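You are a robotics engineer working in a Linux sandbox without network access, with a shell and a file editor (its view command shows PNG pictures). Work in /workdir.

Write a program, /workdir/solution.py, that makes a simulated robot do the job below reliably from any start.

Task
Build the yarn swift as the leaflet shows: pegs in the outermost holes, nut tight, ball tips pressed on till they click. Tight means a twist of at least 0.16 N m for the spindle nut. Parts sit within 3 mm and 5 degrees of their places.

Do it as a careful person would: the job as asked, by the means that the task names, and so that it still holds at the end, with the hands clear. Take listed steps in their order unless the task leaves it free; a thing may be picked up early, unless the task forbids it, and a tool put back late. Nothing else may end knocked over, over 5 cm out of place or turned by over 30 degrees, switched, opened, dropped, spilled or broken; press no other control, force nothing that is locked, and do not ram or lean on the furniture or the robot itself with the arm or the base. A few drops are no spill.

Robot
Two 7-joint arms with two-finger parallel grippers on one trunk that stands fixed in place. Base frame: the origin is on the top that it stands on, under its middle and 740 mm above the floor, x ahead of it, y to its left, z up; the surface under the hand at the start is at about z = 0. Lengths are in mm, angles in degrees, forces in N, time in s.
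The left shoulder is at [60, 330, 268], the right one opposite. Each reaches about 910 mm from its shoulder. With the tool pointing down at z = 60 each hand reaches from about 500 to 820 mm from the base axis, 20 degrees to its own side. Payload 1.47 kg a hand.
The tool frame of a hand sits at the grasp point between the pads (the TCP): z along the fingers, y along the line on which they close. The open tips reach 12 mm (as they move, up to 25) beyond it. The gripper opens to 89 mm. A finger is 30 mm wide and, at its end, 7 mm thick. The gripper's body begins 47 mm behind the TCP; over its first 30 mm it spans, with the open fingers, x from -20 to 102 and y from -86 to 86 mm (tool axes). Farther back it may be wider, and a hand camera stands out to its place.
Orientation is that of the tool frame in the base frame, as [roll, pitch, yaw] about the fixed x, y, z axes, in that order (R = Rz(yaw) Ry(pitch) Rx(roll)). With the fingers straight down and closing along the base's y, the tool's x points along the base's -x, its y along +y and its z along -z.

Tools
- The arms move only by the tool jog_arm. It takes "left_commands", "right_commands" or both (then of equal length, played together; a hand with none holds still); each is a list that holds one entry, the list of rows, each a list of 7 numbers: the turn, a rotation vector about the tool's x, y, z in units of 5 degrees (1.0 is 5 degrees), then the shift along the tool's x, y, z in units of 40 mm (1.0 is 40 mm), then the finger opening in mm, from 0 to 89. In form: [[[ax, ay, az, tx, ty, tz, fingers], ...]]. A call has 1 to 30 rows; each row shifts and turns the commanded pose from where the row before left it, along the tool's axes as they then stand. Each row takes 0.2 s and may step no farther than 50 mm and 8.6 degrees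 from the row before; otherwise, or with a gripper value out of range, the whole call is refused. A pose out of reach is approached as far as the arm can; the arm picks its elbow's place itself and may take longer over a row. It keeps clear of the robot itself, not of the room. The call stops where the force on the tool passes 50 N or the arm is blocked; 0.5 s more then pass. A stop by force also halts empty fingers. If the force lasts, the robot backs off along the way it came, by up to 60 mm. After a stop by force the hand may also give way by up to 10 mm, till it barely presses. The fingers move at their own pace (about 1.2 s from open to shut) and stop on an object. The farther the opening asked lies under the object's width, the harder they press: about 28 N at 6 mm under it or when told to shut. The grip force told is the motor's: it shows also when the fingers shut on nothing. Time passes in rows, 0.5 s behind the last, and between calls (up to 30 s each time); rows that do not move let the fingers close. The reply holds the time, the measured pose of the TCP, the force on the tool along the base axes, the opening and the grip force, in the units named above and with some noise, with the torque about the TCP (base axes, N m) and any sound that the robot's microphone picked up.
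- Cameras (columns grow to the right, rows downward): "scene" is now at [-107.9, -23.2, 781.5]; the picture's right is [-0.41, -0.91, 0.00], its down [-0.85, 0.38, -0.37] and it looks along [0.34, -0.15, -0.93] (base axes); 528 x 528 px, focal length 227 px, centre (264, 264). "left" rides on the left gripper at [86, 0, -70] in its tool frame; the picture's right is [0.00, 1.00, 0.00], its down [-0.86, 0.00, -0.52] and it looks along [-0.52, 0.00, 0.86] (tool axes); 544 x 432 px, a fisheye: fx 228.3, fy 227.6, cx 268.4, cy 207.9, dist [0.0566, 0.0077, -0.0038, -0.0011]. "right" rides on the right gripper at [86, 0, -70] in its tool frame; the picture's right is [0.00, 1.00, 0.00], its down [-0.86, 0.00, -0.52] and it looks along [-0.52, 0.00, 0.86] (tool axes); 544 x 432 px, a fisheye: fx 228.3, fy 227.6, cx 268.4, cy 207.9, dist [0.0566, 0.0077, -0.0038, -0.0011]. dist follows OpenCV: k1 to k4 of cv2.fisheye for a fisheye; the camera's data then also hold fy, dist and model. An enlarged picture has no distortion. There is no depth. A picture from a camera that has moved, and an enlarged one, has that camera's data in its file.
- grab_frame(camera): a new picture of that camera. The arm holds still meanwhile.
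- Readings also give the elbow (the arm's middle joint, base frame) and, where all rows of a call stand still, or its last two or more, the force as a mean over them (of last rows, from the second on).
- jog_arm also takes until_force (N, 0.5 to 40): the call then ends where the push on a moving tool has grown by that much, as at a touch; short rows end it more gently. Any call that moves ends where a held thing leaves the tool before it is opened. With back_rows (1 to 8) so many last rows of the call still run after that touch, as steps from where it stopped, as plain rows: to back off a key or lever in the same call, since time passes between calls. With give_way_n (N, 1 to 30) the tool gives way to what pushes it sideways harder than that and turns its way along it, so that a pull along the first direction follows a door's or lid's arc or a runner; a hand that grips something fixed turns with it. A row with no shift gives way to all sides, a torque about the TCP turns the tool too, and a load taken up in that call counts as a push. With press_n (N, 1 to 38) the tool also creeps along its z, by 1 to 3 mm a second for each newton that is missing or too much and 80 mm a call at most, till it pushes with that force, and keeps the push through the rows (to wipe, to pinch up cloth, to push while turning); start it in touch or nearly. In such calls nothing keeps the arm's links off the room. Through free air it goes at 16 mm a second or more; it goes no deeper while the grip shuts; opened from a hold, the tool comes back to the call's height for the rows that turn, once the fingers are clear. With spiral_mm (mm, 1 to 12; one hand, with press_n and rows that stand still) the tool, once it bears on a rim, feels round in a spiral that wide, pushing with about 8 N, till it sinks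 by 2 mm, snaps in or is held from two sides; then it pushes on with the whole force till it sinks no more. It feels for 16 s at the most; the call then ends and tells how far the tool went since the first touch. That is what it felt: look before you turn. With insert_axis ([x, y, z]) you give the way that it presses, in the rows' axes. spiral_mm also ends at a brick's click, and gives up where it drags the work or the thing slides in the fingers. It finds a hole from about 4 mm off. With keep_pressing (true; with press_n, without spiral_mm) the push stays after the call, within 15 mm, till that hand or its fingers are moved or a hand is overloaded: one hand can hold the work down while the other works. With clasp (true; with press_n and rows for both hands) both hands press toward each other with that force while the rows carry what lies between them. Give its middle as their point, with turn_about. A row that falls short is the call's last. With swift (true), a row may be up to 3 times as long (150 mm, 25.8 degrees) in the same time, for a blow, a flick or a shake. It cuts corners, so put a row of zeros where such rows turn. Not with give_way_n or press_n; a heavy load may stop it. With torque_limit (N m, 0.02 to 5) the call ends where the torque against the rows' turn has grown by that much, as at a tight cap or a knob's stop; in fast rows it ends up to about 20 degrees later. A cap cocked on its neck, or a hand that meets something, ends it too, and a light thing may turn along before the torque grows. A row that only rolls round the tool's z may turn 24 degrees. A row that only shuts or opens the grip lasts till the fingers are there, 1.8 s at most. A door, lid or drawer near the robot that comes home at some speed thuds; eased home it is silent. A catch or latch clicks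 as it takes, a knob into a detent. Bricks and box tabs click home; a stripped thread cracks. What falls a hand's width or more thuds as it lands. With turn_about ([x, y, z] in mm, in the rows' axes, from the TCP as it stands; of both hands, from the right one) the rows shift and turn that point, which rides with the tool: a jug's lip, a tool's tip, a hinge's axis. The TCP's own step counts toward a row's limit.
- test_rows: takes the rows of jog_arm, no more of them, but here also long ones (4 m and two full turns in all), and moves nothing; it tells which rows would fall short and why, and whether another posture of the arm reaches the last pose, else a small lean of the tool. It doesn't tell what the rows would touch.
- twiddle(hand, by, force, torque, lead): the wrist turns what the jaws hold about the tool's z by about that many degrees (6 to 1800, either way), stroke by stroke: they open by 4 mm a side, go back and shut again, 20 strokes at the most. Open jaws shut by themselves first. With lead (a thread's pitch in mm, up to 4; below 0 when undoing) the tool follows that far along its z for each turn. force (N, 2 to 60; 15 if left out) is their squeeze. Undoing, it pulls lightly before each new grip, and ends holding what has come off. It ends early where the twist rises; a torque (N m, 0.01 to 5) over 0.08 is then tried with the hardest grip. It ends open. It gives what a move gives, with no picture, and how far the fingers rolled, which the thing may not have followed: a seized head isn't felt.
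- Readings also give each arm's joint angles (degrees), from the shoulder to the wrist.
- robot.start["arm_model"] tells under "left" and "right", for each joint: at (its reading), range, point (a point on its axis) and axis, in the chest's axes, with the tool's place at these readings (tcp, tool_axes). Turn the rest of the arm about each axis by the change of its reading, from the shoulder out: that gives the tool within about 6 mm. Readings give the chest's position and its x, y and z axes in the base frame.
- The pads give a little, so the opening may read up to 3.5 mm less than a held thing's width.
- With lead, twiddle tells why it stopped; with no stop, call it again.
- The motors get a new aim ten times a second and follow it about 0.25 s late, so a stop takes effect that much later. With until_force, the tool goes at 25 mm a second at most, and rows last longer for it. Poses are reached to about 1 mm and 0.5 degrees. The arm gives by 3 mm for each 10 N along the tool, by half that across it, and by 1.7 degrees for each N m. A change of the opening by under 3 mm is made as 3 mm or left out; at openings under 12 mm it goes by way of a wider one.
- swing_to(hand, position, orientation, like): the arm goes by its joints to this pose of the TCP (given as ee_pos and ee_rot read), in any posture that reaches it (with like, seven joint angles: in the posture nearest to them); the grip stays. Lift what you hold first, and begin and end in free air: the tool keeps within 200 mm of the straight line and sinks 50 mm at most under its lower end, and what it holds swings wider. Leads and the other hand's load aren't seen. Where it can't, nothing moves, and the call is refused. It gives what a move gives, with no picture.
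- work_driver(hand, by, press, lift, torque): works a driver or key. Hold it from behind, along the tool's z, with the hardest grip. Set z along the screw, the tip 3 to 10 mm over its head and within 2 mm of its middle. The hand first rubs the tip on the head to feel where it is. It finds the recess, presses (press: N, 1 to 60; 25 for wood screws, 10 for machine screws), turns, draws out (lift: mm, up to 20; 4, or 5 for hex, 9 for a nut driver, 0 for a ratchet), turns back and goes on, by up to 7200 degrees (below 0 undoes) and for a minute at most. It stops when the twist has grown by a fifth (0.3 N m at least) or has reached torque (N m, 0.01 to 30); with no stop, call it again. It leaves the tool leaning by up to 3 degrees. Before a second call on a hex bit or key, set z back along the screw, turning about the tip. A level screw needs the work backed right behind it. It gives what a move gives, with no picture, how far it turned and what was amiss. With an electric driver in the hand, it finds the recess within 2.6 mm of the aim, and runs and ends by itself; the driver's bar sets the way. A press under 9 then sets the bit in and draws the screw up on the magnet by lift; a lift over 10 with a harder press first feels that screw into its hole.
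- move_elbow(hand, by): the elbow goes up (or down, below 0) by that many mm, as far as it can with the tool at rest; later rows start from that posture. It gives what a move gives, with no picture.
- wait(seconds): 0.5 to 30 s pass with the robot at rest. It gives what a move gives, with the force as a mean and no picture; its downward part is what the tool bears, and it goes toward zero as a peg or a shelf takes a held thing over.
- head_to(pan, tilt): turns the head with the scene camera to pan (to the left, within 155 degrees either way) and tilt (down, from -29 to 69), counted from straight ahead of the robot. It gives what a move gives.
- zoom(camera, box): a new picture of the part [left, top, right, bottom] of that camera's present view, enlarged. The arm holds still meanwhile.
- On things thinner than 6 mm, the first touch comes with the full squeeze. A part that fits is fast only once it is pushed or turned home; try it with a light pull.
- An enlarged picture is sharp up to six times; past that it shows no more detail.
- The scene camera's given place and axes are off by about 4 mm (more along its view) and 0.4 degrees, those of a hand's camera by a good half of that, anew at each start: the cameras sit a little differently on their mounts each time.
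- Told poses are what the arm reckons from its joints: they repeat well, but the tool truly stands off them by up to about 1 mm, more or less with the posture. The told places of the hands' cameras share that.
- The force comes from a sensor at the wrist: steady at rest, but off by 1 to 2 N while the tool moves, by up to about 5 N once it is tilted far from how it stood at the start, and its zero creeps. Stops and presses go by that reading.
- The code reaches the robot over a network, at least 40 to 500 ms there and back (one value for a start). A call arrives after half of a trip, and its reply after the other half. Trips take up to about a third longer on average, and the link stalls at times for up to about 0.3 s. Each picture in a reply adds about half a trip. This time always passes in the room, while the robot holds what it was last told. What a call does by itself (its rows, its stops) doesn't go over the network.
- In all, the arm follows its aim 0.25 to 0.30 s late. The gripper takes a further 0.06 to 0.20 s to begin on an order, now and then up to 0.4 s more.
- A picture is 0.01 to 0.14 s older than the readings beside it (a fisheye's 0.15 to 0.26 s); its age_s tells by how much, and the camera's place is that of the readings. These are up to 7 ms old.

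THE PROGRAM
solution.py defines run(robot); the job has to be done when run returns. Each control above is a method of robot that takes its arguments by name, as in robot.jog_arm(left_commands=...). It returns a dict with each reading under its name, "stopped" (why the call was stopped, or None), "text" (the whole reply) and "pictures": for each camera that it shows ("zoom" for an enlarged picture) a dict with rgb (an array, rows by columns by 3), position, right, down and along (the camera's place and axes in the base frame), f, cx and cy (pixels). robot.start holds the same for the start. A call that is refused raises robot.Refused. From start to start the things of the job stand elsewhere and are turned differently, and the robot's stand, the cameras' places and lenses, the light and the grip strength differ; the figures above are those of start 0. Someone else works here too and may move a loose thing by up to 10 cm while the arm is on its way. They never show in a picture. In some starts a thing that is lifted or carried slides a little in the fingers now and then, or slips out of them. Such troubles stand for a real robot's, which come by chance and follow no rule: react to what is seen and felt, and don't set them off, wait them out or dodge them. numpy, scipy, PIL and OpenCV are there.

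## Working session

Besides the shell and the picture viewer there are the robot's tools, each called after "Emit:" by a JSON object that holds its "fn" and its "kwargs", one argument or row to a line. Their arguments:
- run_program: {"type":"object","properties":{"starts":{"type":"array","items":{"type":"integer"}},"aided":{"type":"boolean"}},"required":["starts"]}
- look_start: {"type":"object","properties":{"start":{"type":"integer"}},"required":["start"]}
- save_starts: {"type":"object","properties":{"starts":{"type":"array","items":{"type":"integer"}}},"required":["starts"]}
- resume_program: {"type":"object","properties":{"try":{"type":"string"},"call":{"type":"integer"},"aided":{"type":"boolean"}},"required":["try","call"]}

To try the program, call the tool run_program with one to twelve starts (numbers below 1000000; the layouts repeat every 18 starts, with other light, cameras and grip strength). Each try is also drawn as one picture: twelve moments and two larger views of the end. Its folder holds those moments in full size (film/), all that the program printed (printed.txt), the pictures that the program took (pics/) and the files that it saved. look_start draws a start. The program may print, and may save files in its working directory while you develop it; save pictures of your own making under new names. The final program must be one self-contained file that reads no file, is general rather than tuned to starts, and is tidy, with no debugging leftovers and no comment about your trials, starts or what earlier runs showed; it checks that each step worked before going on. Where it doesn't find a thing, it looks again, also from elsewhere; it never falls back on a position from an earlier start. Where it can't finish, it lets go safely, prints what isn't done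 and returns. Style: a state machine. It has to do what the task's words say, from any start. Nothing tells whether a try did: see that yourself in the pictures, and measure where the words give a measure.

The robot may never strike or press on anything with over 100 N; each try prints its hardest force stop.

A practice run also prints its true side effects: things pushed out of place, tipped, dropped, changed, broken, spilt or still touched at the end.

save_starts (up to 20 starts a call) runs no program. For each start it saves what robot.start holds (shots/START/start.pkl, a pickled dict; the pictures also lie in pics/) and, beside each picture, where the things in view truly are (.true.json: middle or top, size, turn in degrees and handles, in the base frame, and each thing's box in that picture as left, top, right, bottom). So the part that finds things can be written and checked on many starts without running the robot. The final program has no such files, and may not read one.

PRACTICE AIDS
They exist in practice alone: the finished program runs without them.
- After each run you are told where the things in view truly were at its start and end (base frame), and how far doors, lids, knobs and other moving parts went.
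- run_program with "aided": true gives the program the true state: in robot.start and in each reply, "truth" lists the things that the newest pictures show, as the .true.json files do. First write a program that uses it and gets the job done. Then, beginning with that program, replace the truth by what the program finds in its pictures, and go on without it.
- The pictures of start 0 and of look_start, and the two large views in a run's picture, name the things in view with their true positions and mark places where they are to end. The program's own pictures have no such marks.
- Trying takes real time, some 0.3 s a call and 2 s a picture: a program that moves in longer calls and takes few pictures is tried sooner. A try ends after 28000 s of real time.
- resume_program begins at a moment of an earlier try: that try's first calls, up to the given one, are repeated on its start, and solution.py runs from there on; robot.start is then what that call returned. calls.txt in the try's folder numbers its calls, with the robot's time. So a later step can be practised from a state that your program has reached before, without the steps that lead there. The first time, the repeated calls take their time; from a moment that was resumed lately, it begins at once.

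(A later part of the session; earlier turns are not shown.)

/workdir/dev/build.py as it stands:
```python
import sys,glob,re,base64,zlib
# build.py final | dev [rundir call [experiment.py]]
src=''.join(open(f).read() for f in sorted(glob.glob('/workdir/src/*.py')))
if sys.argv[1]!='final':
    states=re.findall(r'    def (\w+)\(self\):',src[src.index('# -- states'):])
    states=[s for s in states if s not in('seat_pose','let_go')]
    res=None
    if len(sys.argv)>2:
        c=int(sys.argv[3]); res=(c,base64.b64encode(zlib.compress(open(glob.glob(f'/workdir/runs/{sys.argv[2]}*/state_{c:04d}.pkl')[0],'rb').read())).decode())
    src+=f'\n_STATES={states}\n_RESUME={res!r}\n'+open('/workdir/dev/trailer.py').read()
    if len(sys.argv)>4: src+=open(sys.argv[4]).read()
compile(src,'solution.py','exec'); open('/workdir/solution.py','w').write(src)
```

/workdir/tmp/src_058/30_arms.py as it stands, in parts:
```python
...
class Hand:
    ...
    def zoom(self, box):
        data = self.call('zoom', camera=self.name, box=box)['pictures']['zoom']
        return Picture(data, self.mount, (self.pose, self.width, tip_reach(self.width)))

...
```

```bash
cd /workdir && cat src/00_head.py src/20_vision.py
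```

```text
"""Builds the yarn swift as its leaflet shows.

Lengths are in mm, angles in degrees, forces in N. A pose is a 4 x 4 matrix. A part's own frame
lies in the middle of its underside (a peg's under its collar), z up and x along a bar.
"""
import math
from collections import namedtuple
from contextlib import suppress
from copy import copy
from itertools import islice, product

import cv2
import numpy as np
from scipy.optimize import least_squares
from scipy.sparse.csgraph import dijkstra
from scipy.spatial.transform import Rotation as Rot


class Trouble(Exception):
    """A step did not go as it should."""


# ---------------------------------------------------------------- geometry

UP = np.array([0., 0., 1.])


def norm(v):
    return np.linalg.norm(v, axis=-1)


def dot(a, b):
    return np.sum(a * b, -1)


def unit(v):
    return v / np.maximum(norm(v), 1e-9)[..., None]


def wrap(deg, period=360.):
    return (deg + period / 2) % period - period / 2


def lattice(*ranges):
    """A row for each combination of the values."""
    return np.stack(np.meshgrid(*ranges), -1).reshape(-1, len(ranges))


def flat(deg):
    """Level unit vector(s) at a heading."""
    a = np.radians(deg)
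    return np.stack([np.cos(a), np.sin(a), np.zeros_like(a)], -1)


def heading_of(v):
    return np.degrees(np.arctan2(v[..., 1], v[..., 0]))


def frame(place=(0, 0, 0), axes=np.eye(3)):
    place, axes = np.asarray(place, float), np.asarray(axes, float)
    pose = np.zeros(np.broadcast_shapes(place.shape[:-1], axes.shape[:-2]) + (4, 4))
    pose[..., :3, :3], pose[..., :3, 3], pose[..., 3, 3] = axes, place, 1
    return pose


def upright(place, yaw=0.):
    ahead = flat(np.asarray(yaw, float))
    return frame(place, np.stack([ahead, np.cross(UP, ahead), UP + 0 * ahead], -1))


def downward(place, heading, lean=0.):
    """Tool pose: fingers down, the camera toward heading, the wrist leaning that way by lean."""
    heading, lean = np.broadcast_arrays(np.asarray(heading, float), np.radians(lean))
    ahead, c, s = flat(heading), np.cos(lean)[..., None], np.sin(lean)[..., None]
    return frame(place, np.stack([ahead * c - UP * s, flat(heading - 90), -UP * c - ahead * s], -1))


def nudge(six):
    """Pose from a shift and a rotation vector."""
    return frame(six[:3], Rot.from_rotvec(six[3:], degrees=True).as_matrix())


def shifted(pose, by):
    return frame(pose[..., :3, 3] + by, pose[..., :3, :3])


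def raised(pose, by):
    return shifted(pose, UP * by)


def carry(pose, points):
    return np.asarray(points, float) @ pose[:3, :3].T + pose[:3, 3]


def place_of(pose):
    return pose[..., :3, 3]


def yaw_of(pose):
    return heading_of(pose[..., :3, 0])


def tilt_of(pose):
    return math.degrees(math.acos(np.clip(pose[2, 2], -1, 1)))


def turn_between(a, b):
    return Rot.from_matrix(a[:3, :3].T @ b[:3, :3]).as_rotvec(degrees=True)


def between(a, b, share):
    turn = Rot.from_rotvec(turn_between(a, b) * share, degrees=True).as_matrix()
    return frame(place_of(a) + (place_of(b) - place_of(a)) * share, a[:3, :3] @ turn)


inv = np.linalg.inv


# ---------------------------------------------------------------- pictures

# Colours as log(R/G), log(G/B) and log(G) against the table's: (middle, spread).
COLOURS = {
    'table': ((0, 0, -.1), (.09, .09, .7)),
    'white': ((.17, .2, .7), (.08, .09, .3)),
    'paper': ((.2, .27, .45), (.08, .1, .35)),
    'pine': ((.32, .48, .5), (.09, .14, .3)),
    'walnut': ((.42, .32, -.3), (.12, .11, .45)),
    'oak': ((.4, .52, -.15), (.1, .13, .4)),
    'cherry': ((.68, .52, -.4), (.13, .18, .5)),
    'red': ((1.08, .24, -.7), (.22, .14, .6)),
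    'brass': ((.45, 1.15, -.1), (.17, .35, .6)),
}
TO_TONES = np.array([[1, 0, 0], [-1, 1, 1], [0, -1, 0]], np.float32)
# What is added to a pixel's values before their log is taken, and the green from which it may be burnt out.
BLACK, BURNT = 6, 205


def sample(image, pixels):
    """The image at pixel places of any shape; NaN outside of it."""
    spots = pixels.reshape(-1, pixels.shape[-2], 2).astype(np.float32)
    found = cv2.remap(image, spots, None, cv2.INTER_LINEAR, borderValue=(np.nan,) * 4)
    return found.reshape(pixels.shape[:-1] + image.shape[2:])


class Picture:
    """A pinhole picture, its camera's told pose and the correction of that pose."""

    def __init__(self, data, mount=np.eye(4), gripper=None):
        self.gripper = gripper
        axes = np.stack([data['right'], data['down'], data['along']], 1)
        self.told = frame(data['position'], Rot.from_matrix(axes).as_matrix())
        self.pose = self.told @ mount
        self.focal, self.centre = data['f'], np.array([data['cx'], data['cy']]) - .5
        self.rgb = np.asarray(data['rgb'], np.float32)

    def project(self, points):
        local = (points - place_of(self.pose)) @ self.pose[:3, :3]
        return self.focal * local[..., :2] / np.maximum(local[..., 2:], 1e-3) + self.centre

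    def scale(self, point):
        """Pixels per mm at a point."""
        return self.focal / ((point - place_of(self.pose)) @ self.pose[:3, 2])

    def hides(self, points):
        """Which points lie behind the fingers or the body of the camera's own gripper."""
        if self.gripper is None:
            return np.zeros(len(points), bool)
        tool, opening, reach = self.gripper
        points, eye = carry(inv(tool), points), carry(inv(tool), place_of(self.pose))
        x, y, z = np.moveaxis(eye + (points - eye)[:, None] * np.linspace(.3, 1, 60)[:, None], -1, 0)
        out = abs(y) - opening / 2
        finger = (abs(x) < 16) & (z < reach + 1) & (out > -.5) & (out < np.interp(z, (-30, -5, reach), (45, 14, 9)))
        return np.any(finger | (x < 21) & (z < -45), 1)

    def tones(self, blur):
        return np.log(cv2.GaussianBlur(self.rgb, (0, 0), blur) + BLACK) @ TO_TONES

    def table_tone(self):
        """The tone of the blue table top, which serves as the white balance."""
        tones = self.tones(2)[::4, ::4][self.rgb[::4, ::4, 1] < BURNT]
        warmth = tones[:, 0] + tones[:, 1]
        return np.median(tones[warmth < np.percentile(warmth, 8) + .13], 0)

    def slopes(self, blur):
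        """Structure tensor (xx, xy, yy) of the colour, with light and shade counting less."""
        image = np.log(cv2.GaussianBlur(self.rgb, (0, 0), blur) + 20) @ TO_TONES
        image *= np.float32([1, 1, .4]) * blur
        dy, dx = np.gradient(image, axis=(0, 1))
        return np.stack([(dx * dx).sum(2), (dx * dy).sum(2), (dy * dy).sum(2)], 2)


def likeness(tones, table, *colours):
    """How much each tone looks like one of the colours, from 0 to 1. Pine may be brighter than a picture can show."""
    looks = {colour: (table + COLOURS[colour][0], COLOURS[colour][1]) for colour in colours}
    if 'pine' in looks:
        middle, spread = looks['pine']
        looks['washed out'] = np.minimum(middle @ inv(TO_TONES), math.log(255 + BLACK)) @ TO_TONES, spread
    miss = np.min([np.sum(((tones - middle) / spread) ** 2, -1) for middle, spread in looks.values()], 0)
    return np.nan_to_num(1 / (1 + (miss / 5) ** 3)).astype(np.float32)


# ---------------------------------------------------------------- finding things from afar

# Seen from above at a height: a rectangle, or a disc (no width), of some colours among others.
# A sighting's score is told as a share of the least that counts as clear.
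Patch = namedtuple('Patch', 'colours height length width least among', defaults=(('table',),))
PATCHES = {
    'foot': Patch(('walnut',), 18, 300, 40, .66),
    'arm': Patch(('pine',), 15, 440, 34, .6),
    'rack': Patch(('oak', 'cherry'), 20, 232, 50, .5, ('table', 'cherry')),
    'leaflet': Patch(('paper',), 0, 420, 10, .6),
    'spacer': Patch(('cherry',), 20, 40, 0, .6),
    'washer': Patch(('white',), 6, 32, 0, .75),
    'nut': Patch(('brass',), 8, 26, 0, .55),
    'ball': Patch(('red',), 12, 26, 0, .4),
    'peg': Patch(('cherry',), 9, 108, 14, .6),
    'tipped base': Patch(('walnut',), 30, 300, 24, .66),
    'strayed foot': Patch(('walnut',), 18, 300, 40, .66, ('table', 'pine')),
}
STRAYED_PATCHES = {'base': ('foot', 'tipped base'), 'foot': ('strayed foot',)}
CELL, DIM = 2.5, .7
Sighting = namedtuple('Sighting', 'score pose')


def patch_points(kind):
    """Sample points inside a thing's patch and around it."""
    length, width = PATCHES[kind].length, PATCHES[kind].width
    if not width:
        rim = flat(np.arange(0, 360, 22.5))[:, :2]
        return (np.vstack([rim * length * .27, rim * length * .38]),
                np.vstack([rim * (length * .62 + 4), rim * (length * .62 + 8)]))
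    along = np.linspace(4 - length / 2, length / 2 - 4, 16)
    ends = [(s * (length / 2 + gap), 0) for s in (1, -1) for gap in (6, 9, 12, 16)]
    if kind == 'leaflet':
        return np.array([(x, 5) for x in along]), np.array([(x, -9) for x in along] + ends)
    inside = [(x, s * (width / 2 - 5)) for x in along for s in (1, -1)]
    return np.array(inside), np.array([(x, s * (width / 2 + 9)) for x in along for s in (1, -1)] + ends)


def sight(picture, kind):
    """The likely places of a kind of thing in a picture from high up."""
    colours, height, length, width, least, among = PATCHES[kind]
    eye = place_of(picture.pose)
    corner = np.array([-300., eye[1] - 700])
    cells = np.stack(np.meshgrid(np.arange(450), np.arange(560), indexing='ij'), -1)
    ground = np.dstack([corner + CELL * cells, np.full(cells.shape[:2], height)])
    tones, table = sample(picture.tones(.8), picture.project(ground)), picture.table_tone()
    own, around = likeness(tones, table, *colours), likeness(tones, table, *among)
    own[own < around] = 0
    inside, outside = patch_points(kind)

    def rate(spots, yaws):
        turns = upright((0, 0, 0), yaws)[:, :2, :2] / CELL
        means = [np.nan_to_num(sample(image, (spots[:, None] + points @ turns.transpose(0, 2, 1))[..., ::-1])).mean(1)
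                 for image, points in ((own, inside), (around, outside))]
        return means[0] * means[1]

    step, span = 2 if width else 1, int(((width or length) * 1.2 + 24) / CELL)
    likely = (cv2.blur(own, (5, 5)) > .25) & (cv2.blur(around, (span, span)) > .1)
    seeds = np.argwhere(likely[::step, ::step])[:30000] * step
    if not len(seeds):
        return []
    yaws = [0] if not width else np.arange(-140, -39, 3) if kind == 'leaflet' else np.arange(0, 180, 3)
    scores = np.array([rate(seeds, np.full(len(seeds), yaw)) for yaw in yaws])
    best, found = scores.max(0), []
    fine = lattice(*[np.linspace(-3, 3, 13)] * 2, np.linspace(-3, 3, 13) if width else [0])
    while len(found) < 30 and best.max() > .15:
        i = best.argmax()
        trials = fine + [*seeds[i], yaws[scores[:, i].argmax()]]
        rates = rate(trials[:, :2], trials[:, 2])
        x, y, yaw = trials[rates >= rates.max() * .97].mean(0)
        pose = upright([*(corner + CELL * np.array([x, y])), 0], yaw)
        found.append(Sighting(float(rates.max()) / least, pose))
        local = abs((seeds - [x, y]) * CELL @ pose[:2, :2])
        best[(local[:, 0] < length * .7) & (local[:, 1] < (width or length) * .7)] = 0
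    return [s for s in found if s.score > DIM]


def table_sides(pictures):
    """The y of the table's right and left edge, as far as the pictures show it."""
    ys = np.arange(-1300., 1300, 10)
    ground = np.stack(np.meshgrid(np.arange(0., 700, 10), ys, [0.]), -1)[:, :, 0]
    blue = np.zeros(ground.shape[:2], bool)
    for picture in pictures:
        tones, table = sample(picture.tones(.8), picture.project(ground)), picture.table_tone()
        dull = tones[..., 2] < min(table[2] + .5, math.log(BURNT))
        blue |= dull & (likeness(tones, table, 'table') > .6)
    rows = ys[blue.sum(1) >= 8]
    if not len(rows):
        raise Trouble('the table is not in view')
    return rows.min(), rows.max()


# ---------------------------------------------------------------- measuring from near by

def outline(solids, pose, eye):
    """Points on the edges that an eye sees of a body, and their directions, in its own frame."""
    eye = carry(inv(pose), eye)
    points, tangents = (np.vstack(v) for v in zip(*(e for s in solids for e in s.edges(eye))))
    rays = points[:, None] + unit(eye - points)[:, None] * np.geomspace(1.2, 110, 22)[:, None]
    seen = ~np.any([s.holds(rays).any(1) for s in solids], 0)
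    return points[seen], tangents[seen]


def edge_strength(slopes, pixels, normals):
    xx, xy, yy = np.moveaxis(sample(slopes, pixels), -1, 0)
    u, v = normals[..., 0], normals[..., 1]
    across = np.maximum(xx * u * u + 2 * xy * u * v + yy * v * v, 0)
    return np.sqrt(across) - np.sqrt(np.maximum(xx + yy - across, 0))


class Trace:
    """A body's outline in one picture, and the picture's edges next to it."""
    MARGIN = 6

    def __init__(self, picture, solids, pose):
        self.picture = picture
        points, tangents = outline(solids, pose, place_of(picture.pose))
        pixels = picture.project(carry(pose, points))
        inside = np.all((pixels > self.MARGIN) & (pixels < len(picture.rgb) - self.MARGIN), 1)
        inside &= ~picture.hides(carry(pose, points))
        self.points, self.pixels = points[inside], pixels[inside]
        ahead = picture.project(carry(pose, self.points + .1 * tangents[inside])) - self.pixels
        self.normals = unit(ahead[:, ::-1] * [1, -1])
        self.scale = picture.scale(carry(pose, self.points))

    def snap(self, slopes, span):
        """Takes for each point the strongest edge within span mm across the outline."""
        offsets = np.linspace(-span, span, 33)
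        steps = self.normals[:, None] * (self.scale[:, None] * offsets)[..., None]
        strength = np.nan_to_num(edge_strength(slopes, self.pixels[:, None] + steps, self.normals[:, None]))
        peaks = np.zeros_like(strength)
        middle = strength[:, 1:-1]
        peaks[:, 1:-1] = middle * ((middle >= strength[:, 2:]) & (middle >= strength[:, :-2]))
        rows, best = np.arange(len(peaks)), (peaks * (1 - .6 * (offsets / span) ** 2)).argmax(1)
        self.edges = self.pixels + steps[rows, best]
        self.weights = np.clip(peaks[rows, best] / .02 - .2, 0, 1)

    def misses(self, pose):
        pixels = self.picture.project(carry(pose, self.points))
        return np.sum((pixels - self.edges) * self.normals, 1) / self.scale


Fit = namedtuple('Fit', 'pose support traces')
CLEAR, SEEN, FAINT = .62, .45, .3


def fit(pictures, solids, guess, spread, search, about=np.eye(4)):
    """Lays a body's outline on the edges in the pictures.

    spread tells how far the pose may be off, as shift and turn of a frame about that rides on the body.
    The shifts up to search (by axis) are tried out first. support is the share of the outline found.
    """
    spread, six = np.array(spread, float), np.zeros(6)
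    free = spread > 0
    traces = [Trace(p, solids, guess) for p in pictures]
    if min(len(t.points) for t in traces) < 12:
        return Fit(guess, 0., traces)
    step = max(.5, max(search) / 20)
    grid = lattice(*[np.arange(-(s // step), s // step + 1) * step for s in search])
    score = 0
    for t in traces:
        few = slice(None, None, 1 + len(t.points) // 250)
        pixels = t.picture.project(carry(guess, t.points[few] + grid[:, None] @ about[:3, :3].T))
        blur = max(1.2, .8 * step * np.median(t.scale))
        strength = np.nan_to_num(edge_strength(t.picture.slopes(blur), pixels, t.normals[few]))
        score = score + (strength / (abs(strength) + .04)).mean(1)
    six[:3] = grid[np.argmax(score)]
    slopes = [p.slopes(1.5) for p in pictures]

    def pose_at(values):
        six[free] = values
        return guess @ about @ nudge(six) @ inv(about)

    def residuals(values):
        pose = pose_at(values)
        return np.concatenate([t.weights * t.misses(pose) for t in traces] + [.25 * values / spread[free]])

    pose = guess @ about @ nudge(six) @ inv(about)
    for span in (2.5, 1.6, 1., .7):
        traces = [Trace(p, solids, pose) for p in pictures]
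        if min(len(t.points) for t in traces) < 12:
            return Fit(guess, 0., traces)
        for t, s in zip(traces, slopes):
            t.snap(s, span)
        pose = pose_at(least_squares(residuals, six[free], loss='cauchy', f_scale=span / 4, max_nfev=12).x)
    support = min(np.mean(t.weights * (abs(t.misses(pose)) < .5)) for t in traces)
    return Fit(pose, float(support), traces)


def best_fit(fits):
    return max(fits, key=lambda f: f.support * len(f.traces[0].points))


def shows(picture, solids, pose):
    """The share of a body's outline that the picture shows at a pose."""
    trace = Trace(picture, solids, pose)
    if len(trace.points) < 12:
        return 0.
    trace.snap(picture.slopes(1.5), 1.5)
    return float(np.mean(trace.weights * (abs(trace.misses(pose)) < 1.2)))


def turn_of(picture, part):
    """How far a bar has turned about its middle, by up to an eighth of a round."""
    solids, slopes = part.kind.solids[:-1], picture.slopes(3)

    def score(trial):
        trace = Trace(picture, solids, trial)
        if len(trace.points) < 12:
            return -1
        strength = np.nan_to_num(edge_strength(slopes, trace.pixels[None], trace.normals))
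        return np.mean(strength / (abs(strength) + .04))

    guess = max(part.pose @ upright((0, 0, 0), np.arange(-44, 44.1, .75)), key=score)
    found = fit([picture], solids, guess, (1, 1, 0, 0, 0, 2), (0, 0, 0))
    return wrap(yaw_of(found.pose) - yaw_of(part.pose))


def fit_rest(picture, part):
    """The fit of that way to rest on the table which explains most of a part's edges."""
    ground, fits = part.ground, []
    for tilt in RESTS[part.name]:
        rest, turned = resting(part.name, tilt), bool(tilt % 180)
        spread = (8, 8, 0, 0, 0, 8 * bool(turned or part.kind.length))
        for yaw in range(0, 360, 360 if not turned else 90 if part.name in ('base', 'peg') else 15):
            guess = ground @ upright((0, 0, 0), yaw) @ rest
            fits.append(fit([picture], part.kind.solids, guess, spread, (15, 15, 0), inv(rest)))
    return max(fits, key=lambda f: len(f.traces[0].points) * (f.support - .5) + 4 * f.pose[2, 2] - 99 * (not f.support))


def fit_propped(pictures, part):
    """The fit of a bar that may rest on other parts, rolled or sloping."""
    kind, middle, spread = part.kind, frame(UP * part.kind.top / 2), (8, 8, 8, 10, 3, 3)
    fits = []
    for roll, slope in lattice(range(-30, 31, 15), range(-12, 13, 3)):
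        height = max(9., kind.length / 2 * math.sin(math.radians(abs(slope))))
        guess = part.ground @ middle @ nudge([0, 0, height, roll, slope, 0]) @ inv(middle)
        fits.append(fit(pictures, kind.solids, guess, spread, (0, 20, 12), middle))
    return fit(pictures, kind.solids, best_fit(fits).pose, spread, (30, 0, 0), middle)


def fit_mount(pictures, solids, guess):
    """Corrects a camera's place on its hand from pictures of one body: the correction and the body's pose.

    The unknowns are that correction, the body's shift and turn, and how far the hand was off for each picture.
    """
    spread = np.array([2.5] * 3 + [.25] * 3 + [30, 30, .3, 5] + [.5] * 3 * len(pictures))
    values = np.zeros(len(spread))

    def pose_at(v):
        for picture, off in zip(pictures, v[10:].reshape(-1, 3)):
            picture.pose = shifted(picture.told @ nudge(v[:6]), off)
        return guess @ upright(v[6:9], v[9])

    def residuals(v):
        pose = pose_at(v)
        misses = np.concatenate([t.weights * t.misses(pose) for t in traces])
        return np.r_[misses / (1 + (misses / .4) ** 2) ** .25, 1.5 * v / spread]

    for search in (10, 2):
        pose = pose_at(values)
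        fits = [fit([p], solids, pose, (5, 5, 1.5, 0, 0, 2), (search, search, 0)) for p in pictures]
        traces = [f.traces[0] for f in fits if f.support > .35]
        if len(traces) < 3:
            raise Trouble('the spindle is not seen well enough to check the camera')
        values = least_squares(residuals, values, max_nfev=30).x
    return nudge(values[:6]), pose_at(values)
```

```bash
cd /workdir && python3 dev/build.py final && cp solution.py tmp/final_063.py && rm -rf tmp/src_063 && cp -r src tmp/src_063 && tail -5 solution.py
```

```text
def run(robot):
    job = Job(robot)
    job.run(job.survey)
```

Emit:
{"fn": "run_program", "kwargs": {
  "starts": [169,170,171,172,174,175,176,177,178,179,180,181]
}}

```text
start 169: the program ran to its end; ended at 1225 s after 718 calls; force stops 0; side effects: none; picture: runs/063_start169/film.png
truly, at the start (base frame, mm): 
truly, at the end (base frame, mm): swift base middle [276.0, -282.0, 58.0], turned -33.0 degrees; cross foot middle [275.0, -282.0, 11.0], turned 57.0 degrees; spacer column middle [275.0, -282.0, 42.0], turned -59.0 degrees; bearing ring middle [276.0, -281.0, 92.0], turned 16.0 degrees; swift arm middle [276.0, -282.0, 79.0], turned -34.0 degrees; swift arm middle [276.0, -282.0, 79.0], turned 56.0 degrees; yarn peg middle [387.0, -116.0, 130.0], turned 41.0 degrees; yarn peg middle [166.0, -448.0, 130.0], turned -50.0 degrees; yarn peg middle [110.0, -171.0, 130.0], turned 56.0 degrees; yarn peg middle [442.0, -392.0, 130.0], turned -20.0 degrees; spindle nut middle [276.0, -282.0, 105.0], turned 66.0 degrees; ball tip middle [442.0, -392.0, 189.0], turned 95.0 degrees; ball tip middle [166.0, -448.0, 189.0], turned 12.0 degrees; ball tip middle [110.0, -171.0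, 189.0], turned 155.0 degrees; ball tip middle [387.0, -116.0, 189.0], turned 66.0 degrees
The yarn swift is built.

start 170: the program ran to its end; ended at 1254 s after 792 calls; force stops 0; side effects: none; picture: runs/063_start170/film.png
truly, at the start (base frame, mm): 
truly, at the end (base frame, mm): swift base middle [287.0, 329.0, 58.0], turned -145.0 degrees; cross foot middle [286.0, 329.0, 11.0], turned -55.0 degrees; spacer column middle [287.0, 329.0, 42.0], turned -68.0 degrees; bearing ring middle [287.0, 329.0, 92.0], turned -37.0 degrees; bearing ring middle [287.0, 329.0, 66.0], turned -47.0 degrees; swift arm middle [287.0, 329.0, 79.0], turned 37.0 degrees; swift arm middle [287.0, 329.0, 79.0], turned -55.0 degrees; yarn peg middle [172.0, 492.0, 130.0], turned 36.0 degrees; yarn peg middle [402.0, 166.0, 130.0], turned -56.0 degrees; yarn peg middle [127.0, 210.0, 130.0], turned -99.0 degrees; yarn peg middle [447.0, 448.0, 130.0], turned -22.0 degrees; spindle nut middle [287.0, 329.0, 105.0], turned 39.0 degrees; ball tip middle [402.0, 166.0, 189.0], turned 63.0 degrees; ball tip middle [172.0, 493.0, 189.0], turned 116.0 degrees; ball tip middle [127.0, 210.0, 189.0], turned -25.0 degrees; ball tip middle [447.0, 448.0, 189.0], turned 53.0 degrees
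The yarn swift is built.

start 171: the program ran to its end; ended at 1183 s after 750 calls; force stops 0; side effects: none; picture: runs/063_start171/film.png
truly, at the start (base frame, mm): 
truly, at the end (base frame, mm): swift base middle [298.0, 325.0, 58.0], turned -128.0 degrees; cross foot middle [298.0, 326.0, 11.0], turned 142.0 degrees; spacer column middle [298.0, 326.0, 42.0], turned -68.0 degrees; bearing ring middle [298.0, 325.0, 92.0], turned -9.0 degrees; bearing ring middle [298.0, 326.0, 66.0], turned 32.0 degrees; swift arm middle [298.0, 326.0, 79.0], turned 51.0 degrees; swift arm middle [298.0, 326.0, 79.0], turned -39.0 degrees; yarn peg middle [143.0, 451.0, 130.0], turned 20.0 degrees; yarn peg middle [454.0, 200.0, 130.0], turned -54.0 degrees; yarn peg middle [423.0, 481.0, 130.0], turned -25.0 degrees; yarn peg middle [173.0, 170.0, 130.0], turned -99.0 degrees; spindle nut middle [298.0, 325.0, 105.0], turned 149.0 degrees; ball tip middle [453.0, 200.0, 189.0], turned 59.0 degrees; ball tip middle [143.0, 451.0, 189.0], turned 135.0 degrees; ball tip middle [173.0, 170.0, 189.0], turned 30.0 degrees; ball tip middle [422.0, 481.0, 190.0], turned 116.0 degrees
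The yarn swift is built.

start 172: the program ran to its end; ended at 1327 s after 761 calls; force stops 0; side effects: none; picture: runs/063_start172/film.png
truly, at the start (base frame, mm): 
truly, at the end (base frame, mm): swift base middle [320.0, 209.0, 58.0], turned -55.0 degrees; cross foot middle [320.0, 209.0, 11.0], turned 35.0 degrees; spacer column middle [320.0, 208.0, 42.0], turned -72.0 degrees; bearing ring middle [320.0, 209.0, 92.0], turned -29.0 degrees; bearing ring middle [320.0, 209.0, 66.0], turned -87.0 degrees; swift arm middle [320.0, 208.0, 79.0], turned -53.0 degrees; swift arm middle [321.0, 208.0, 79.0], turned 37.0 degrees; yarn peg middle [161.0, 88.0, 130.0], turned -84.0 degrees; yarn peg middle [201.0, 369.0, 130.0], turned -6.0 degrees; yarn peg middle [440.0, 49.0, 130.0], turned -68.0 degrees; yarn peg middle [481.0, 327.0, 130.0], turned -39.0 degrees; spindle nut middle [320.0, 209.0, 105.0], turned 57.0 degrees; ball tip middle [480.0, 327.0, 189.0], turned 103.0 degrees; ball tip middle [161.0, 88.0, 189.0], turned -24.0 degrees; ball tip middle [440.0, 49.0, 189.0], turned 28.0 degrees; ball tip middle [201.0, 369.0, 189.0], turned 94.0 degrees
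the fingers did not close on the washer
The yarn swift is built.

start 174: the program ran to its end; ended at 1670 s after 820 calls; force stops 0; side effects: none; picture: runs/063_start174/film.png
truly, at the start (base frame, mm): 
truly, at the end (base frame, mm): swift base middle [264.0, -122.0, 58.0], turned -154.0 degrees; cross foot middle [264.0, -122.0, 11.0], turned 116.0 degrees; spacer column middle [264.0, -122.0, 42.0], turned 12.0 degrees; bearing ring middle [264.0, -121.0, 92.0], turned 60.0 degrees; bearing ring middle [264.0, -122.0, 66.0], turned 34.0 degrees; swift arm middle [264.0, -122.0, 79.0], turned 25.0 degrees; swift arm middle [264.0, -122.0, 79.0], turned 116.0 degrees; yarn peg middle [352.0, -301.0, 130.0], turned -6.0 degrees; yarn peg middle [176.0, 58.0, 130.0], turned 40.0 degrees; yarn peg middle [445.0, -38.0, 130.0], turned -7.0 degrees; yarn peg middle [83.0, -206.0, 130.0], turned 37.0 degrees; spindle nut middle [264.0, -122.0, 105.0], turned 169.0 degrees; ball tip middle [83.0, -206.0, 190.0], turned -172.0 degrees; ball tip middle [352.0, -301.0, 189.0], turned 93.0 degrees; ball tip middle [445.0, -38.0, 189.0], turned 44.0 degrees; ball tip middle [176.0, 58.0, 189.0], turned 100.0 degrees
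the fingers did not close on the washer
The yarn swift is built.

start 175: the program ran to its end; ended at 1755 s after 858 calls; force stops 0; side effects: none; picture: runs/063_start175/film.png
truly, at the start (base frame, mm): 
truly, at the end (base frame, mm): swift base middle [266.0, 244.0, 58.0], turned -74.0 degrees; cross foot middle [265.0, 244.0, 11.0], turned 17.0 degrees; spacer column middle [266.0, 244.0, 42.0], turned -73.0 degrees; bearing ring middle [266.0, 244.0, 92.0], turned 48.0 degrees; bearing ring middle [266.0, 244.0, 66.0], turned -8.0 degrees; swift arm middle [266.0, 243.0, 79.0], turned -72.0 degrees; swift arm middle [266.0, 243.0, 79.0], turned 17.0 degrees; yarn peg middle [457.0, 302.0, 130.0], turned -15.0 degrees; yarn peg middle [76.0, 184.0, 130.0], turned -105.0 degrees; yarn peg middle [204.0, 433.0, 130.0], turned 17.0 degrees; yarn peg middle [328.0, 53.0, 130.0], turned -73.0 degrees; spindle nut middle [266.0, 244.0, 105.0], turned -112.0 degrees; ball tip middle [76.0, 184.0, 189.0], turned 13.0 degrees; ball tip middle [456.0, 302.0, 189.0], turned 84.0 degrees; ball tip middle [204.0, 433.0, 190.0], turned 99.0 degrees; ball tip middle [328.0, 53.0, 189.0], turned 56.0 degrees
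the fingers did not close on the foot
the washer has left the fingers
The yarn swift is built.

start 176: the program ran to its end; ended at 1222 s after 752 calls; force stops 0; side effects: none; picture: runs/063_start176/film.png
truly, at the start (base frame, mm): 
truly, at the end (base frame, mm): swift base middle [275.0, 276.0, 58.0], turned -59.0 degrees; cross foot middle [275.0, 276.0, 11.0], turned -149.0 degrees; spacer column middle [275.0, 276.0, 42.0], turned -44.0 degrees; bearing ring middle [276.0, 276.0, 92.0], turned -36.0 degrees; bearing ring middle [275.0, 275.0, 66.0], turned -46.0 degrees; swift arm middle [276.0, 275.0, 79.0], turned -58.0 degrees; swift arm middle [276.0, 275.0, 79.0], turned 32.0 degrees; yarn peg middle [106.0, 170.0, 130.0], turned -89.0 degrees; yarn peg middle [446.0, 380.0, 130.0], turned -14.0 degrees; yarn peg middle [169.0, 444.0, 130.0], turned 15.0 degrees; yarn peg middle [383.0, 107.0, 130.0], turned -73.0 degrees; spindle nut middle [275.0, 276.0, 105.0], turned 85.0 degrees; ball tip middle [169.0, 444.0, 189.0], turned 144.0 degrees; ball tip middle [382.0, 107.0, 189.0], turned 74.0 degrees; ball tip middle [106.0, 170.0, 189.0], turned -8.0 degrees; ball tip middle [446.0, 380.0, 189.0], turned 27.0 degrees
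The yarn swift is built.

start 177: the program ran to its end; ended at 1333 s after 736 calls; force stops 0; side effects: none; picture: runs/063_start177/film.png
truly, at the start (base frame, mm): 
truly, at the end (base frame, mm): swift base middle [285.0, -386.0, 58.0], turned -63.0 degrees; cross foot middle [284.0, -386.0, 11.0], turned 27.0 degrees; spacer column middle [285.0, -386.0, 42.0], turned -34.0 degrees; bearing ring middle [285.0, -386.0, 92.0], turned 18.0 degrees; swift arm middle [285.0, -386.0, 79.0], turned -62.0 degrees; swift arm middle [286.0, -386.0, 79.0], turned 28.0 degrees; yarn peg middle [109.0, -479.0, 130.0], turned -78.0 degrees; yarn peg middle [462.0, -294.0, 130.0], turned -17.0 degrees; yarn peg middle [193.0, -209.0, 130.0], turned 12.0 degrees; yarn peg middle [378.0, -563.0, 130.0], turned -78.0 degrees; spindle nut middle [285.0, -386.0, 105.0], turned 95.0 degrees; ball tip middle [109.0, -479.0, 189.0], turned 39.0 degrees; ball tip middle [462.0, -294.0, 189.0], turned 94.0 degrees; ball tip middle [378.0, -563.0, 189.0], turned 36.0 degrees; ball tip middle [193.0, -209.0, 189.0], turned 48.0 degrees
The yarn swift is built.

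start 178: the program ran to its end; ended at 1197 s after 770 calls; force stops 0; side effects: none; picture: runs/063_start178/film.png
truly, at the start (base frame, mm): 
truly, at the end (base frame, mm): swift base middle [276.0, -223.0, 58.0], turned -103.0 degrees; cross foot middle [276.0, -223.0, 11.0], turned -14.0 degrees; spacer column middle [276.0, -223.0, 42.0], turned -34.0 degrees; bearing ring middle [277.0, -223.0, 92.0], turned 46.0 degrees; bearing ring middle [276.0, -223.0, 66.0], turned 26.0 degrees; swift arm middle [277.0, -223.0, 79.0], turned 77.0 degrees; swift arm middle [278.0, -222.0, 79.0], turned -13.0 degrees; yarn peg middle [83.0, -176.0, 130.0], turned 64.0 degrees; yarn peg middle [472.0, -268.0, 130.0], turned -23.0 degrees; yarn peg middle [232.0, -417.0, 130.0], turned -73.0 degrees; yarn peg middle [323.0, -28.0, 130.0], turned 2.0 degrees; spindle nut middle [276.0, -223.0, 105.0], turned 171.0 degrees; ball tip middle [83.0, -176.0, 189.0], turned 147.0 degrees; ball tip middle [232.0, -417.0, 189.0], turned 20.0 degrees; ball tip middle [472.0, -268.0, 189.0], turned 91.0 degrees; ball tip middle [323.0, -28.0, 189.0], turned 83.0 degrees
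The yarn swift is built.

start 179: the program ran to its end; ended at 1312 s after 833 calls; force stops 0; side effects: none; picture: runs/063_start179/film.png
truly, at the start (base frame, mm): 
truly, at the end (base frame, mm): swift base middle [314.0, 202.0, 58.0], turned -53.0 degrees; cross foot middle [314.0, 202.0, 11.0], turned 37.0 degrees; spacer column middle [314.0, 202.0, 42.0], turned -84.0 degrees; bearing ring middle [315.0, 202.0, 92.0], turned -31.0 degrees; bearing ring middle [314.0, 202.0, 66.0], turned -59.0 degrees; swift arm middle [315.0, 201.0, 79.0], turned -52.0 degrees; swift arm middle [315.0, 201.0, 79.0], turned 38.0 degrees; yarn peg middle [436.0, 43.0, 130.0], turned -39.0 degrees; yarn peg middle [193.0, 360.0, 130.0], turned 37.0 degrees; yarn peg middle [473.0, 323.0, 130.0], turned -7.0 degrees; yarn peg middle [156.0, 79.0, 130.0], turned -84.0 degrees; spindle nut middle [314.0, 202.0, 105.0], turned 61.0 degrees; ball tip middle [473.0, 323.0, 189.0], turned 136.0 degrees; ball tip middle [156.0, 79.0, 189.0], turned 36.0 degrees; ball tip middle [436.0, 44.0, 189.0], turned 67.0 degrees; ball tip middle [194.0, 360.0, 190.0], turned 76.0 degrees
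the left arm was stopped: stopped (left hand): the held thing left the tool; the commanded pose is now the measured one
the ball is not where it was seen
The yarn swift is built.

start 180: the program ran to its end; ended at 1425 s after 800 calls; force stops 0; side effects: none; picture: runs/063_start180/film.png
truly, at the start (base frame, mm): 
truly, at the end (base frame, mm): swift base middle [296.0, -223.0, 58.0], turned -25.0 degrees; cross foot middle [296.0, -223.0, 11.0], turned 65.0 degrees; spacer column middle [296.0, -223.0, 42.0], turned -71.0 degrees; bearing ring middle [296.0, -223.0, 92.0], turned -16.0 degrees; swift arm middle [297.0, -223.0, 79.0], turned -24.0 degrees; swift arm middle [297.0, -223.0, 79.0], turned 65.0 degrees; yarn peg middle [214.0, -405.0, 130.0], turned -30.0 degrees; yarn peg middle [380.0, -42.0, 130.0], turned 20.0 degrees; yarn peg middle [115.0, -141.0, 130.0], turned 36.0 degrees; yarn peg middle [479.0, -306.0, 130.0], turned -55.0 degrees; spindle nut middle [296.0, -223.0, 105.0], turned 131.0 degrees; ball tip middle [380.0, -42.0, 189.0], turned 172.0 degrees; ball tip middle [115.0, -141.0, 189.0], turned 172.0 degrees; ball tip middle [214.0, -405.0, 189.0], turned 60.0 degrees; ball tip middle [479.0, -306.0, 189.0], turned 42.0 degrees
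the fingers did not close on the washer
The yarn swift is built.

start 181: the program ran to its end; ended at 1196 s after 769 calls; force stops 0; side effects: none; picture: runs/063_start181/film.png
truly, at the start (base frame, mm): 
truly, at the end (base frame, mm): swift base middle [284.0, 333.0, 58.0], turned -39.0 degrees; cross foot middle [284.0, 333.0, 11.0], turned -129.0 degrees; spacer column middle [284.0, 333.0, 42.0], turned 9.0 degrees; bearing ring middle [285.0, 334.0, 92.0], turned -127.0 degrees; bearing ring middle [284.0, 333.0, 66.0], turned -4.0 degrees; swift arm middle [285.0, 333.0, 79.0], turned -41.0 degrees; swift arm middle [285.0, 333.0, 79.0], turned 49.0 degrees; yarn peg middle [153.0, 183.0, 130.0], turned -73.0 degrees; yarn peg middle [416.0, 483.0, 130.0], turned -27.0 degrees; yarn peg middle [435.0, 201.0, 130.0], turned -40.0 degrees; yarn peg middle [134.0, 465.0, 130.0], turned 33.0 degrees; spindle nut middle [284.0, 333.0, 105.0], turned 63.0 degrees; ball tip middle [153.0, 183.0, 189.0], turned 31.0 degrees; ball tip middle [434.0, 202.0, 189.0], turned 81.0 degrees; ball tip middle [416.0, 483.0, 189.0], turned 76.0 degrees; ball tip middle [134.0, 465.0, 189.0], turned 114.0 degrees
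The yarn swift is built.
```

```bash
cd /workdir && ls runs/063_start169 runs/063_start169/film && cmp solution.py tmp/final_063.py && echo same && cat tmp/zl.py | head -40; head -c 1500 runs/063_start169/calls.txt
```

```text
runs/063_start169:
calls.txt
film
film.png
pics
printed.txt
solution.py

runs/063_start169/film:
00_0s.png
01_52s.png
02_86s.png
03_128s.png
04_185s.png
05_258s.png
06_321s.png
07_549s.png
08_751s.png
09_928s.png
10_1085s.png
11_1225s.png
same
import json,glob,sys,numpy as np
run=sys.argv[1]; t0,t1=map(float,sys.argv[2:4])
calls=[l.split() for l in open(f'runs/{run}/calls.txt') if l.split() and l.split()[0].isdigit()]
z=[c for c in calls if c[3]=='zoom']
fs=sorted(glob.glob(f'runs/{run}/pics/*zoom.json'),key=lambda f:int(f.split('/')[-1].split('_')[0]))
print(len(z),len(fs))
m={c[0]:f for c,f in zip(z,fs)}
for c in calls:
    if t0<=float(c[1])<=t1:
        if c[0] in m:
            d=json.load(open(m[c[0]])); print('\n',c[0],c[1],m[c[0]].split('/')[-1], np.round(d['position']), np.round(d['along'],2), round(d['f']),end=' | ')
        else: print(c[0]+':'+c[3][:3],end=' ')
1 2.2 s swing_to
2 4.5 s swing_to
3 8.4 s swing_to
4 8.7 s zoom
5 9.7 s zoom
6 12.0 s swing_to
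7 12.2 s zoom
8 13.3 s zoom
9 15.8 s swing_to
10 17.7 s swing_to
11 19.6 s swing_to
12 19.8 s zoom
13 20.9 s zoom
14 35.3 s swing_to
15 37.3 s swing_to
16 44.5 s swing_to
17 46.7 s jog_arm
18 46.9 s zoom
19 48.4 s jog_arm
20 51.7 s jog_arm
21 52.6 s jog_arm
22 53.8 s jog_arm
23 55.0 s jog_arm
24 56.8 s jog_arm
25 58.4 s jog_arm
26 61.2 s jog_arm
27 63.0 s swing_to
28 64.2 s jog_arm
29 65.9 s jog_arm
30 68.4 s jog_arm
31 69.9 s jog_arm
32 71.9 s jog_arm
33 73.8 s jog_arm
34 77.8 s swing_to
35 78.0 s zoom
36 81.2 s swing_to
37 81.4 s zoom
38 84.6 s swing_to
39 84.9 s zoom
40 86.3 s swing_to
41 86.6 s zoom
42 90.5 s swing_to
43 93.0 s swing_to
44 94.5 s jog_arm
45 94.8 s zoom
46 96.1 s jog_arm
47 99.2 s jog_arm
48 100.1 s jog_arm
49 101.3 s jog_arm
50 102.4 s jog_arm
51 104.1 s jog_arm
52 104.4 s zoom
53 104.7 s zoom
54 106.5 s jog_arm
55 109.3 s jog_arm
56 111.5 s swing_to
57 113.5 s swing_to
58 113.7 s zoom
59 114.0 s zoom
60 115.3 s jog_arm
61 116.4 s jog_arm
62 117.3 s jog_arm
63 118.5 s jog_arm
64 121.6 s jog_arm
65 128.4 s jog_arm
66 130.3 s jog_arm
67 132.4 s jog_arm
68 134.0 s jog_arm
69 136.7 s jog_arm
70 136.9 s zoom
71 137.5 s zoom
72 140.2 s swing_to
73 141.4 s jog_arm
74 141.6 s zoom
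75 142.8 s jog_arm
76 145.9 s jog_arm
77 146.9 s jog_arm
78 148.1 s jog_arm
79 149.4 s jog_arm
80 151.1 s jog_arm
81 151.3 s zoom
82 153.1 s jog_arm
83 156.0 s jog_arm
84 158.2 s swing_to
85 1
```

View /workdir/runs/063_start169/film.png

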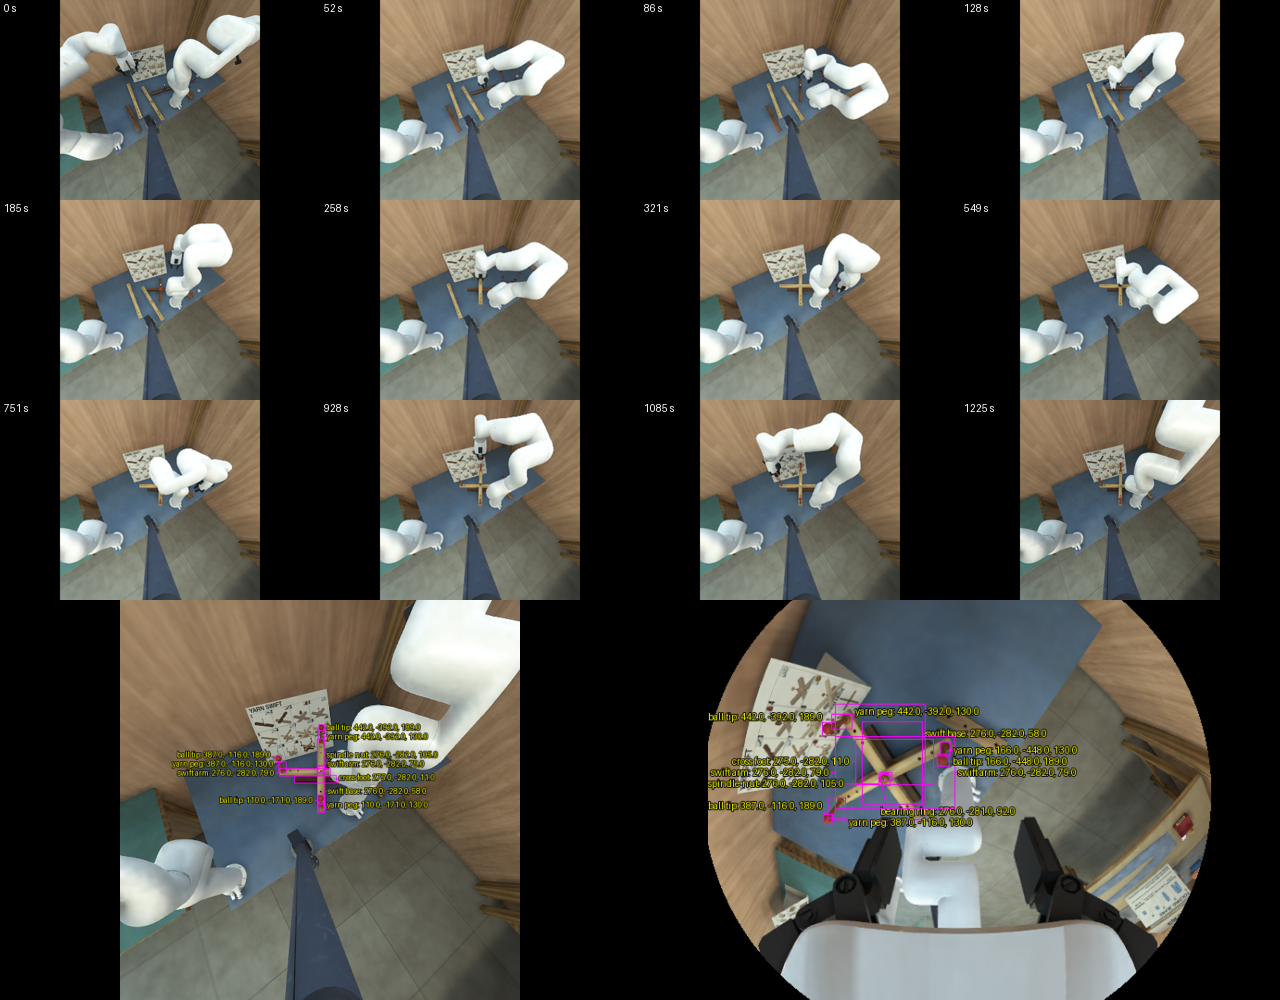

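```bash
cd /workdir && python3 - <<'EOF'
import glob,json,numpy as np
from PIL import Image,ImageDraw
rows=[]
for s in (169,177,180):
    fs=sorted(glob.glob(f'runs/063_start{s}/pics/*zoom.png'),key=lambda f:int(f.split('/')[-1].split('_')[0]))
    rows.append((s,fs[22:38]))
W=160
im=Image.new('RGB',(W*8,W*6))
d=ImageDraw.Draw(im)
for r,(s,fs) in enumerate(rows):
    for i,f in enumerate(fs):
        x,y=(i%8)*W,(2*r+i//8)*W
        im.paste(Image.open(f).convert('RGB').resize((W,W)),(x,y)); d.text((x+2,y+2),f'{s} {f.split("/")[-1][:3]}',fill='yellow')
im.save('tmp/a.png')
EOF
```

```text
(no output)
```

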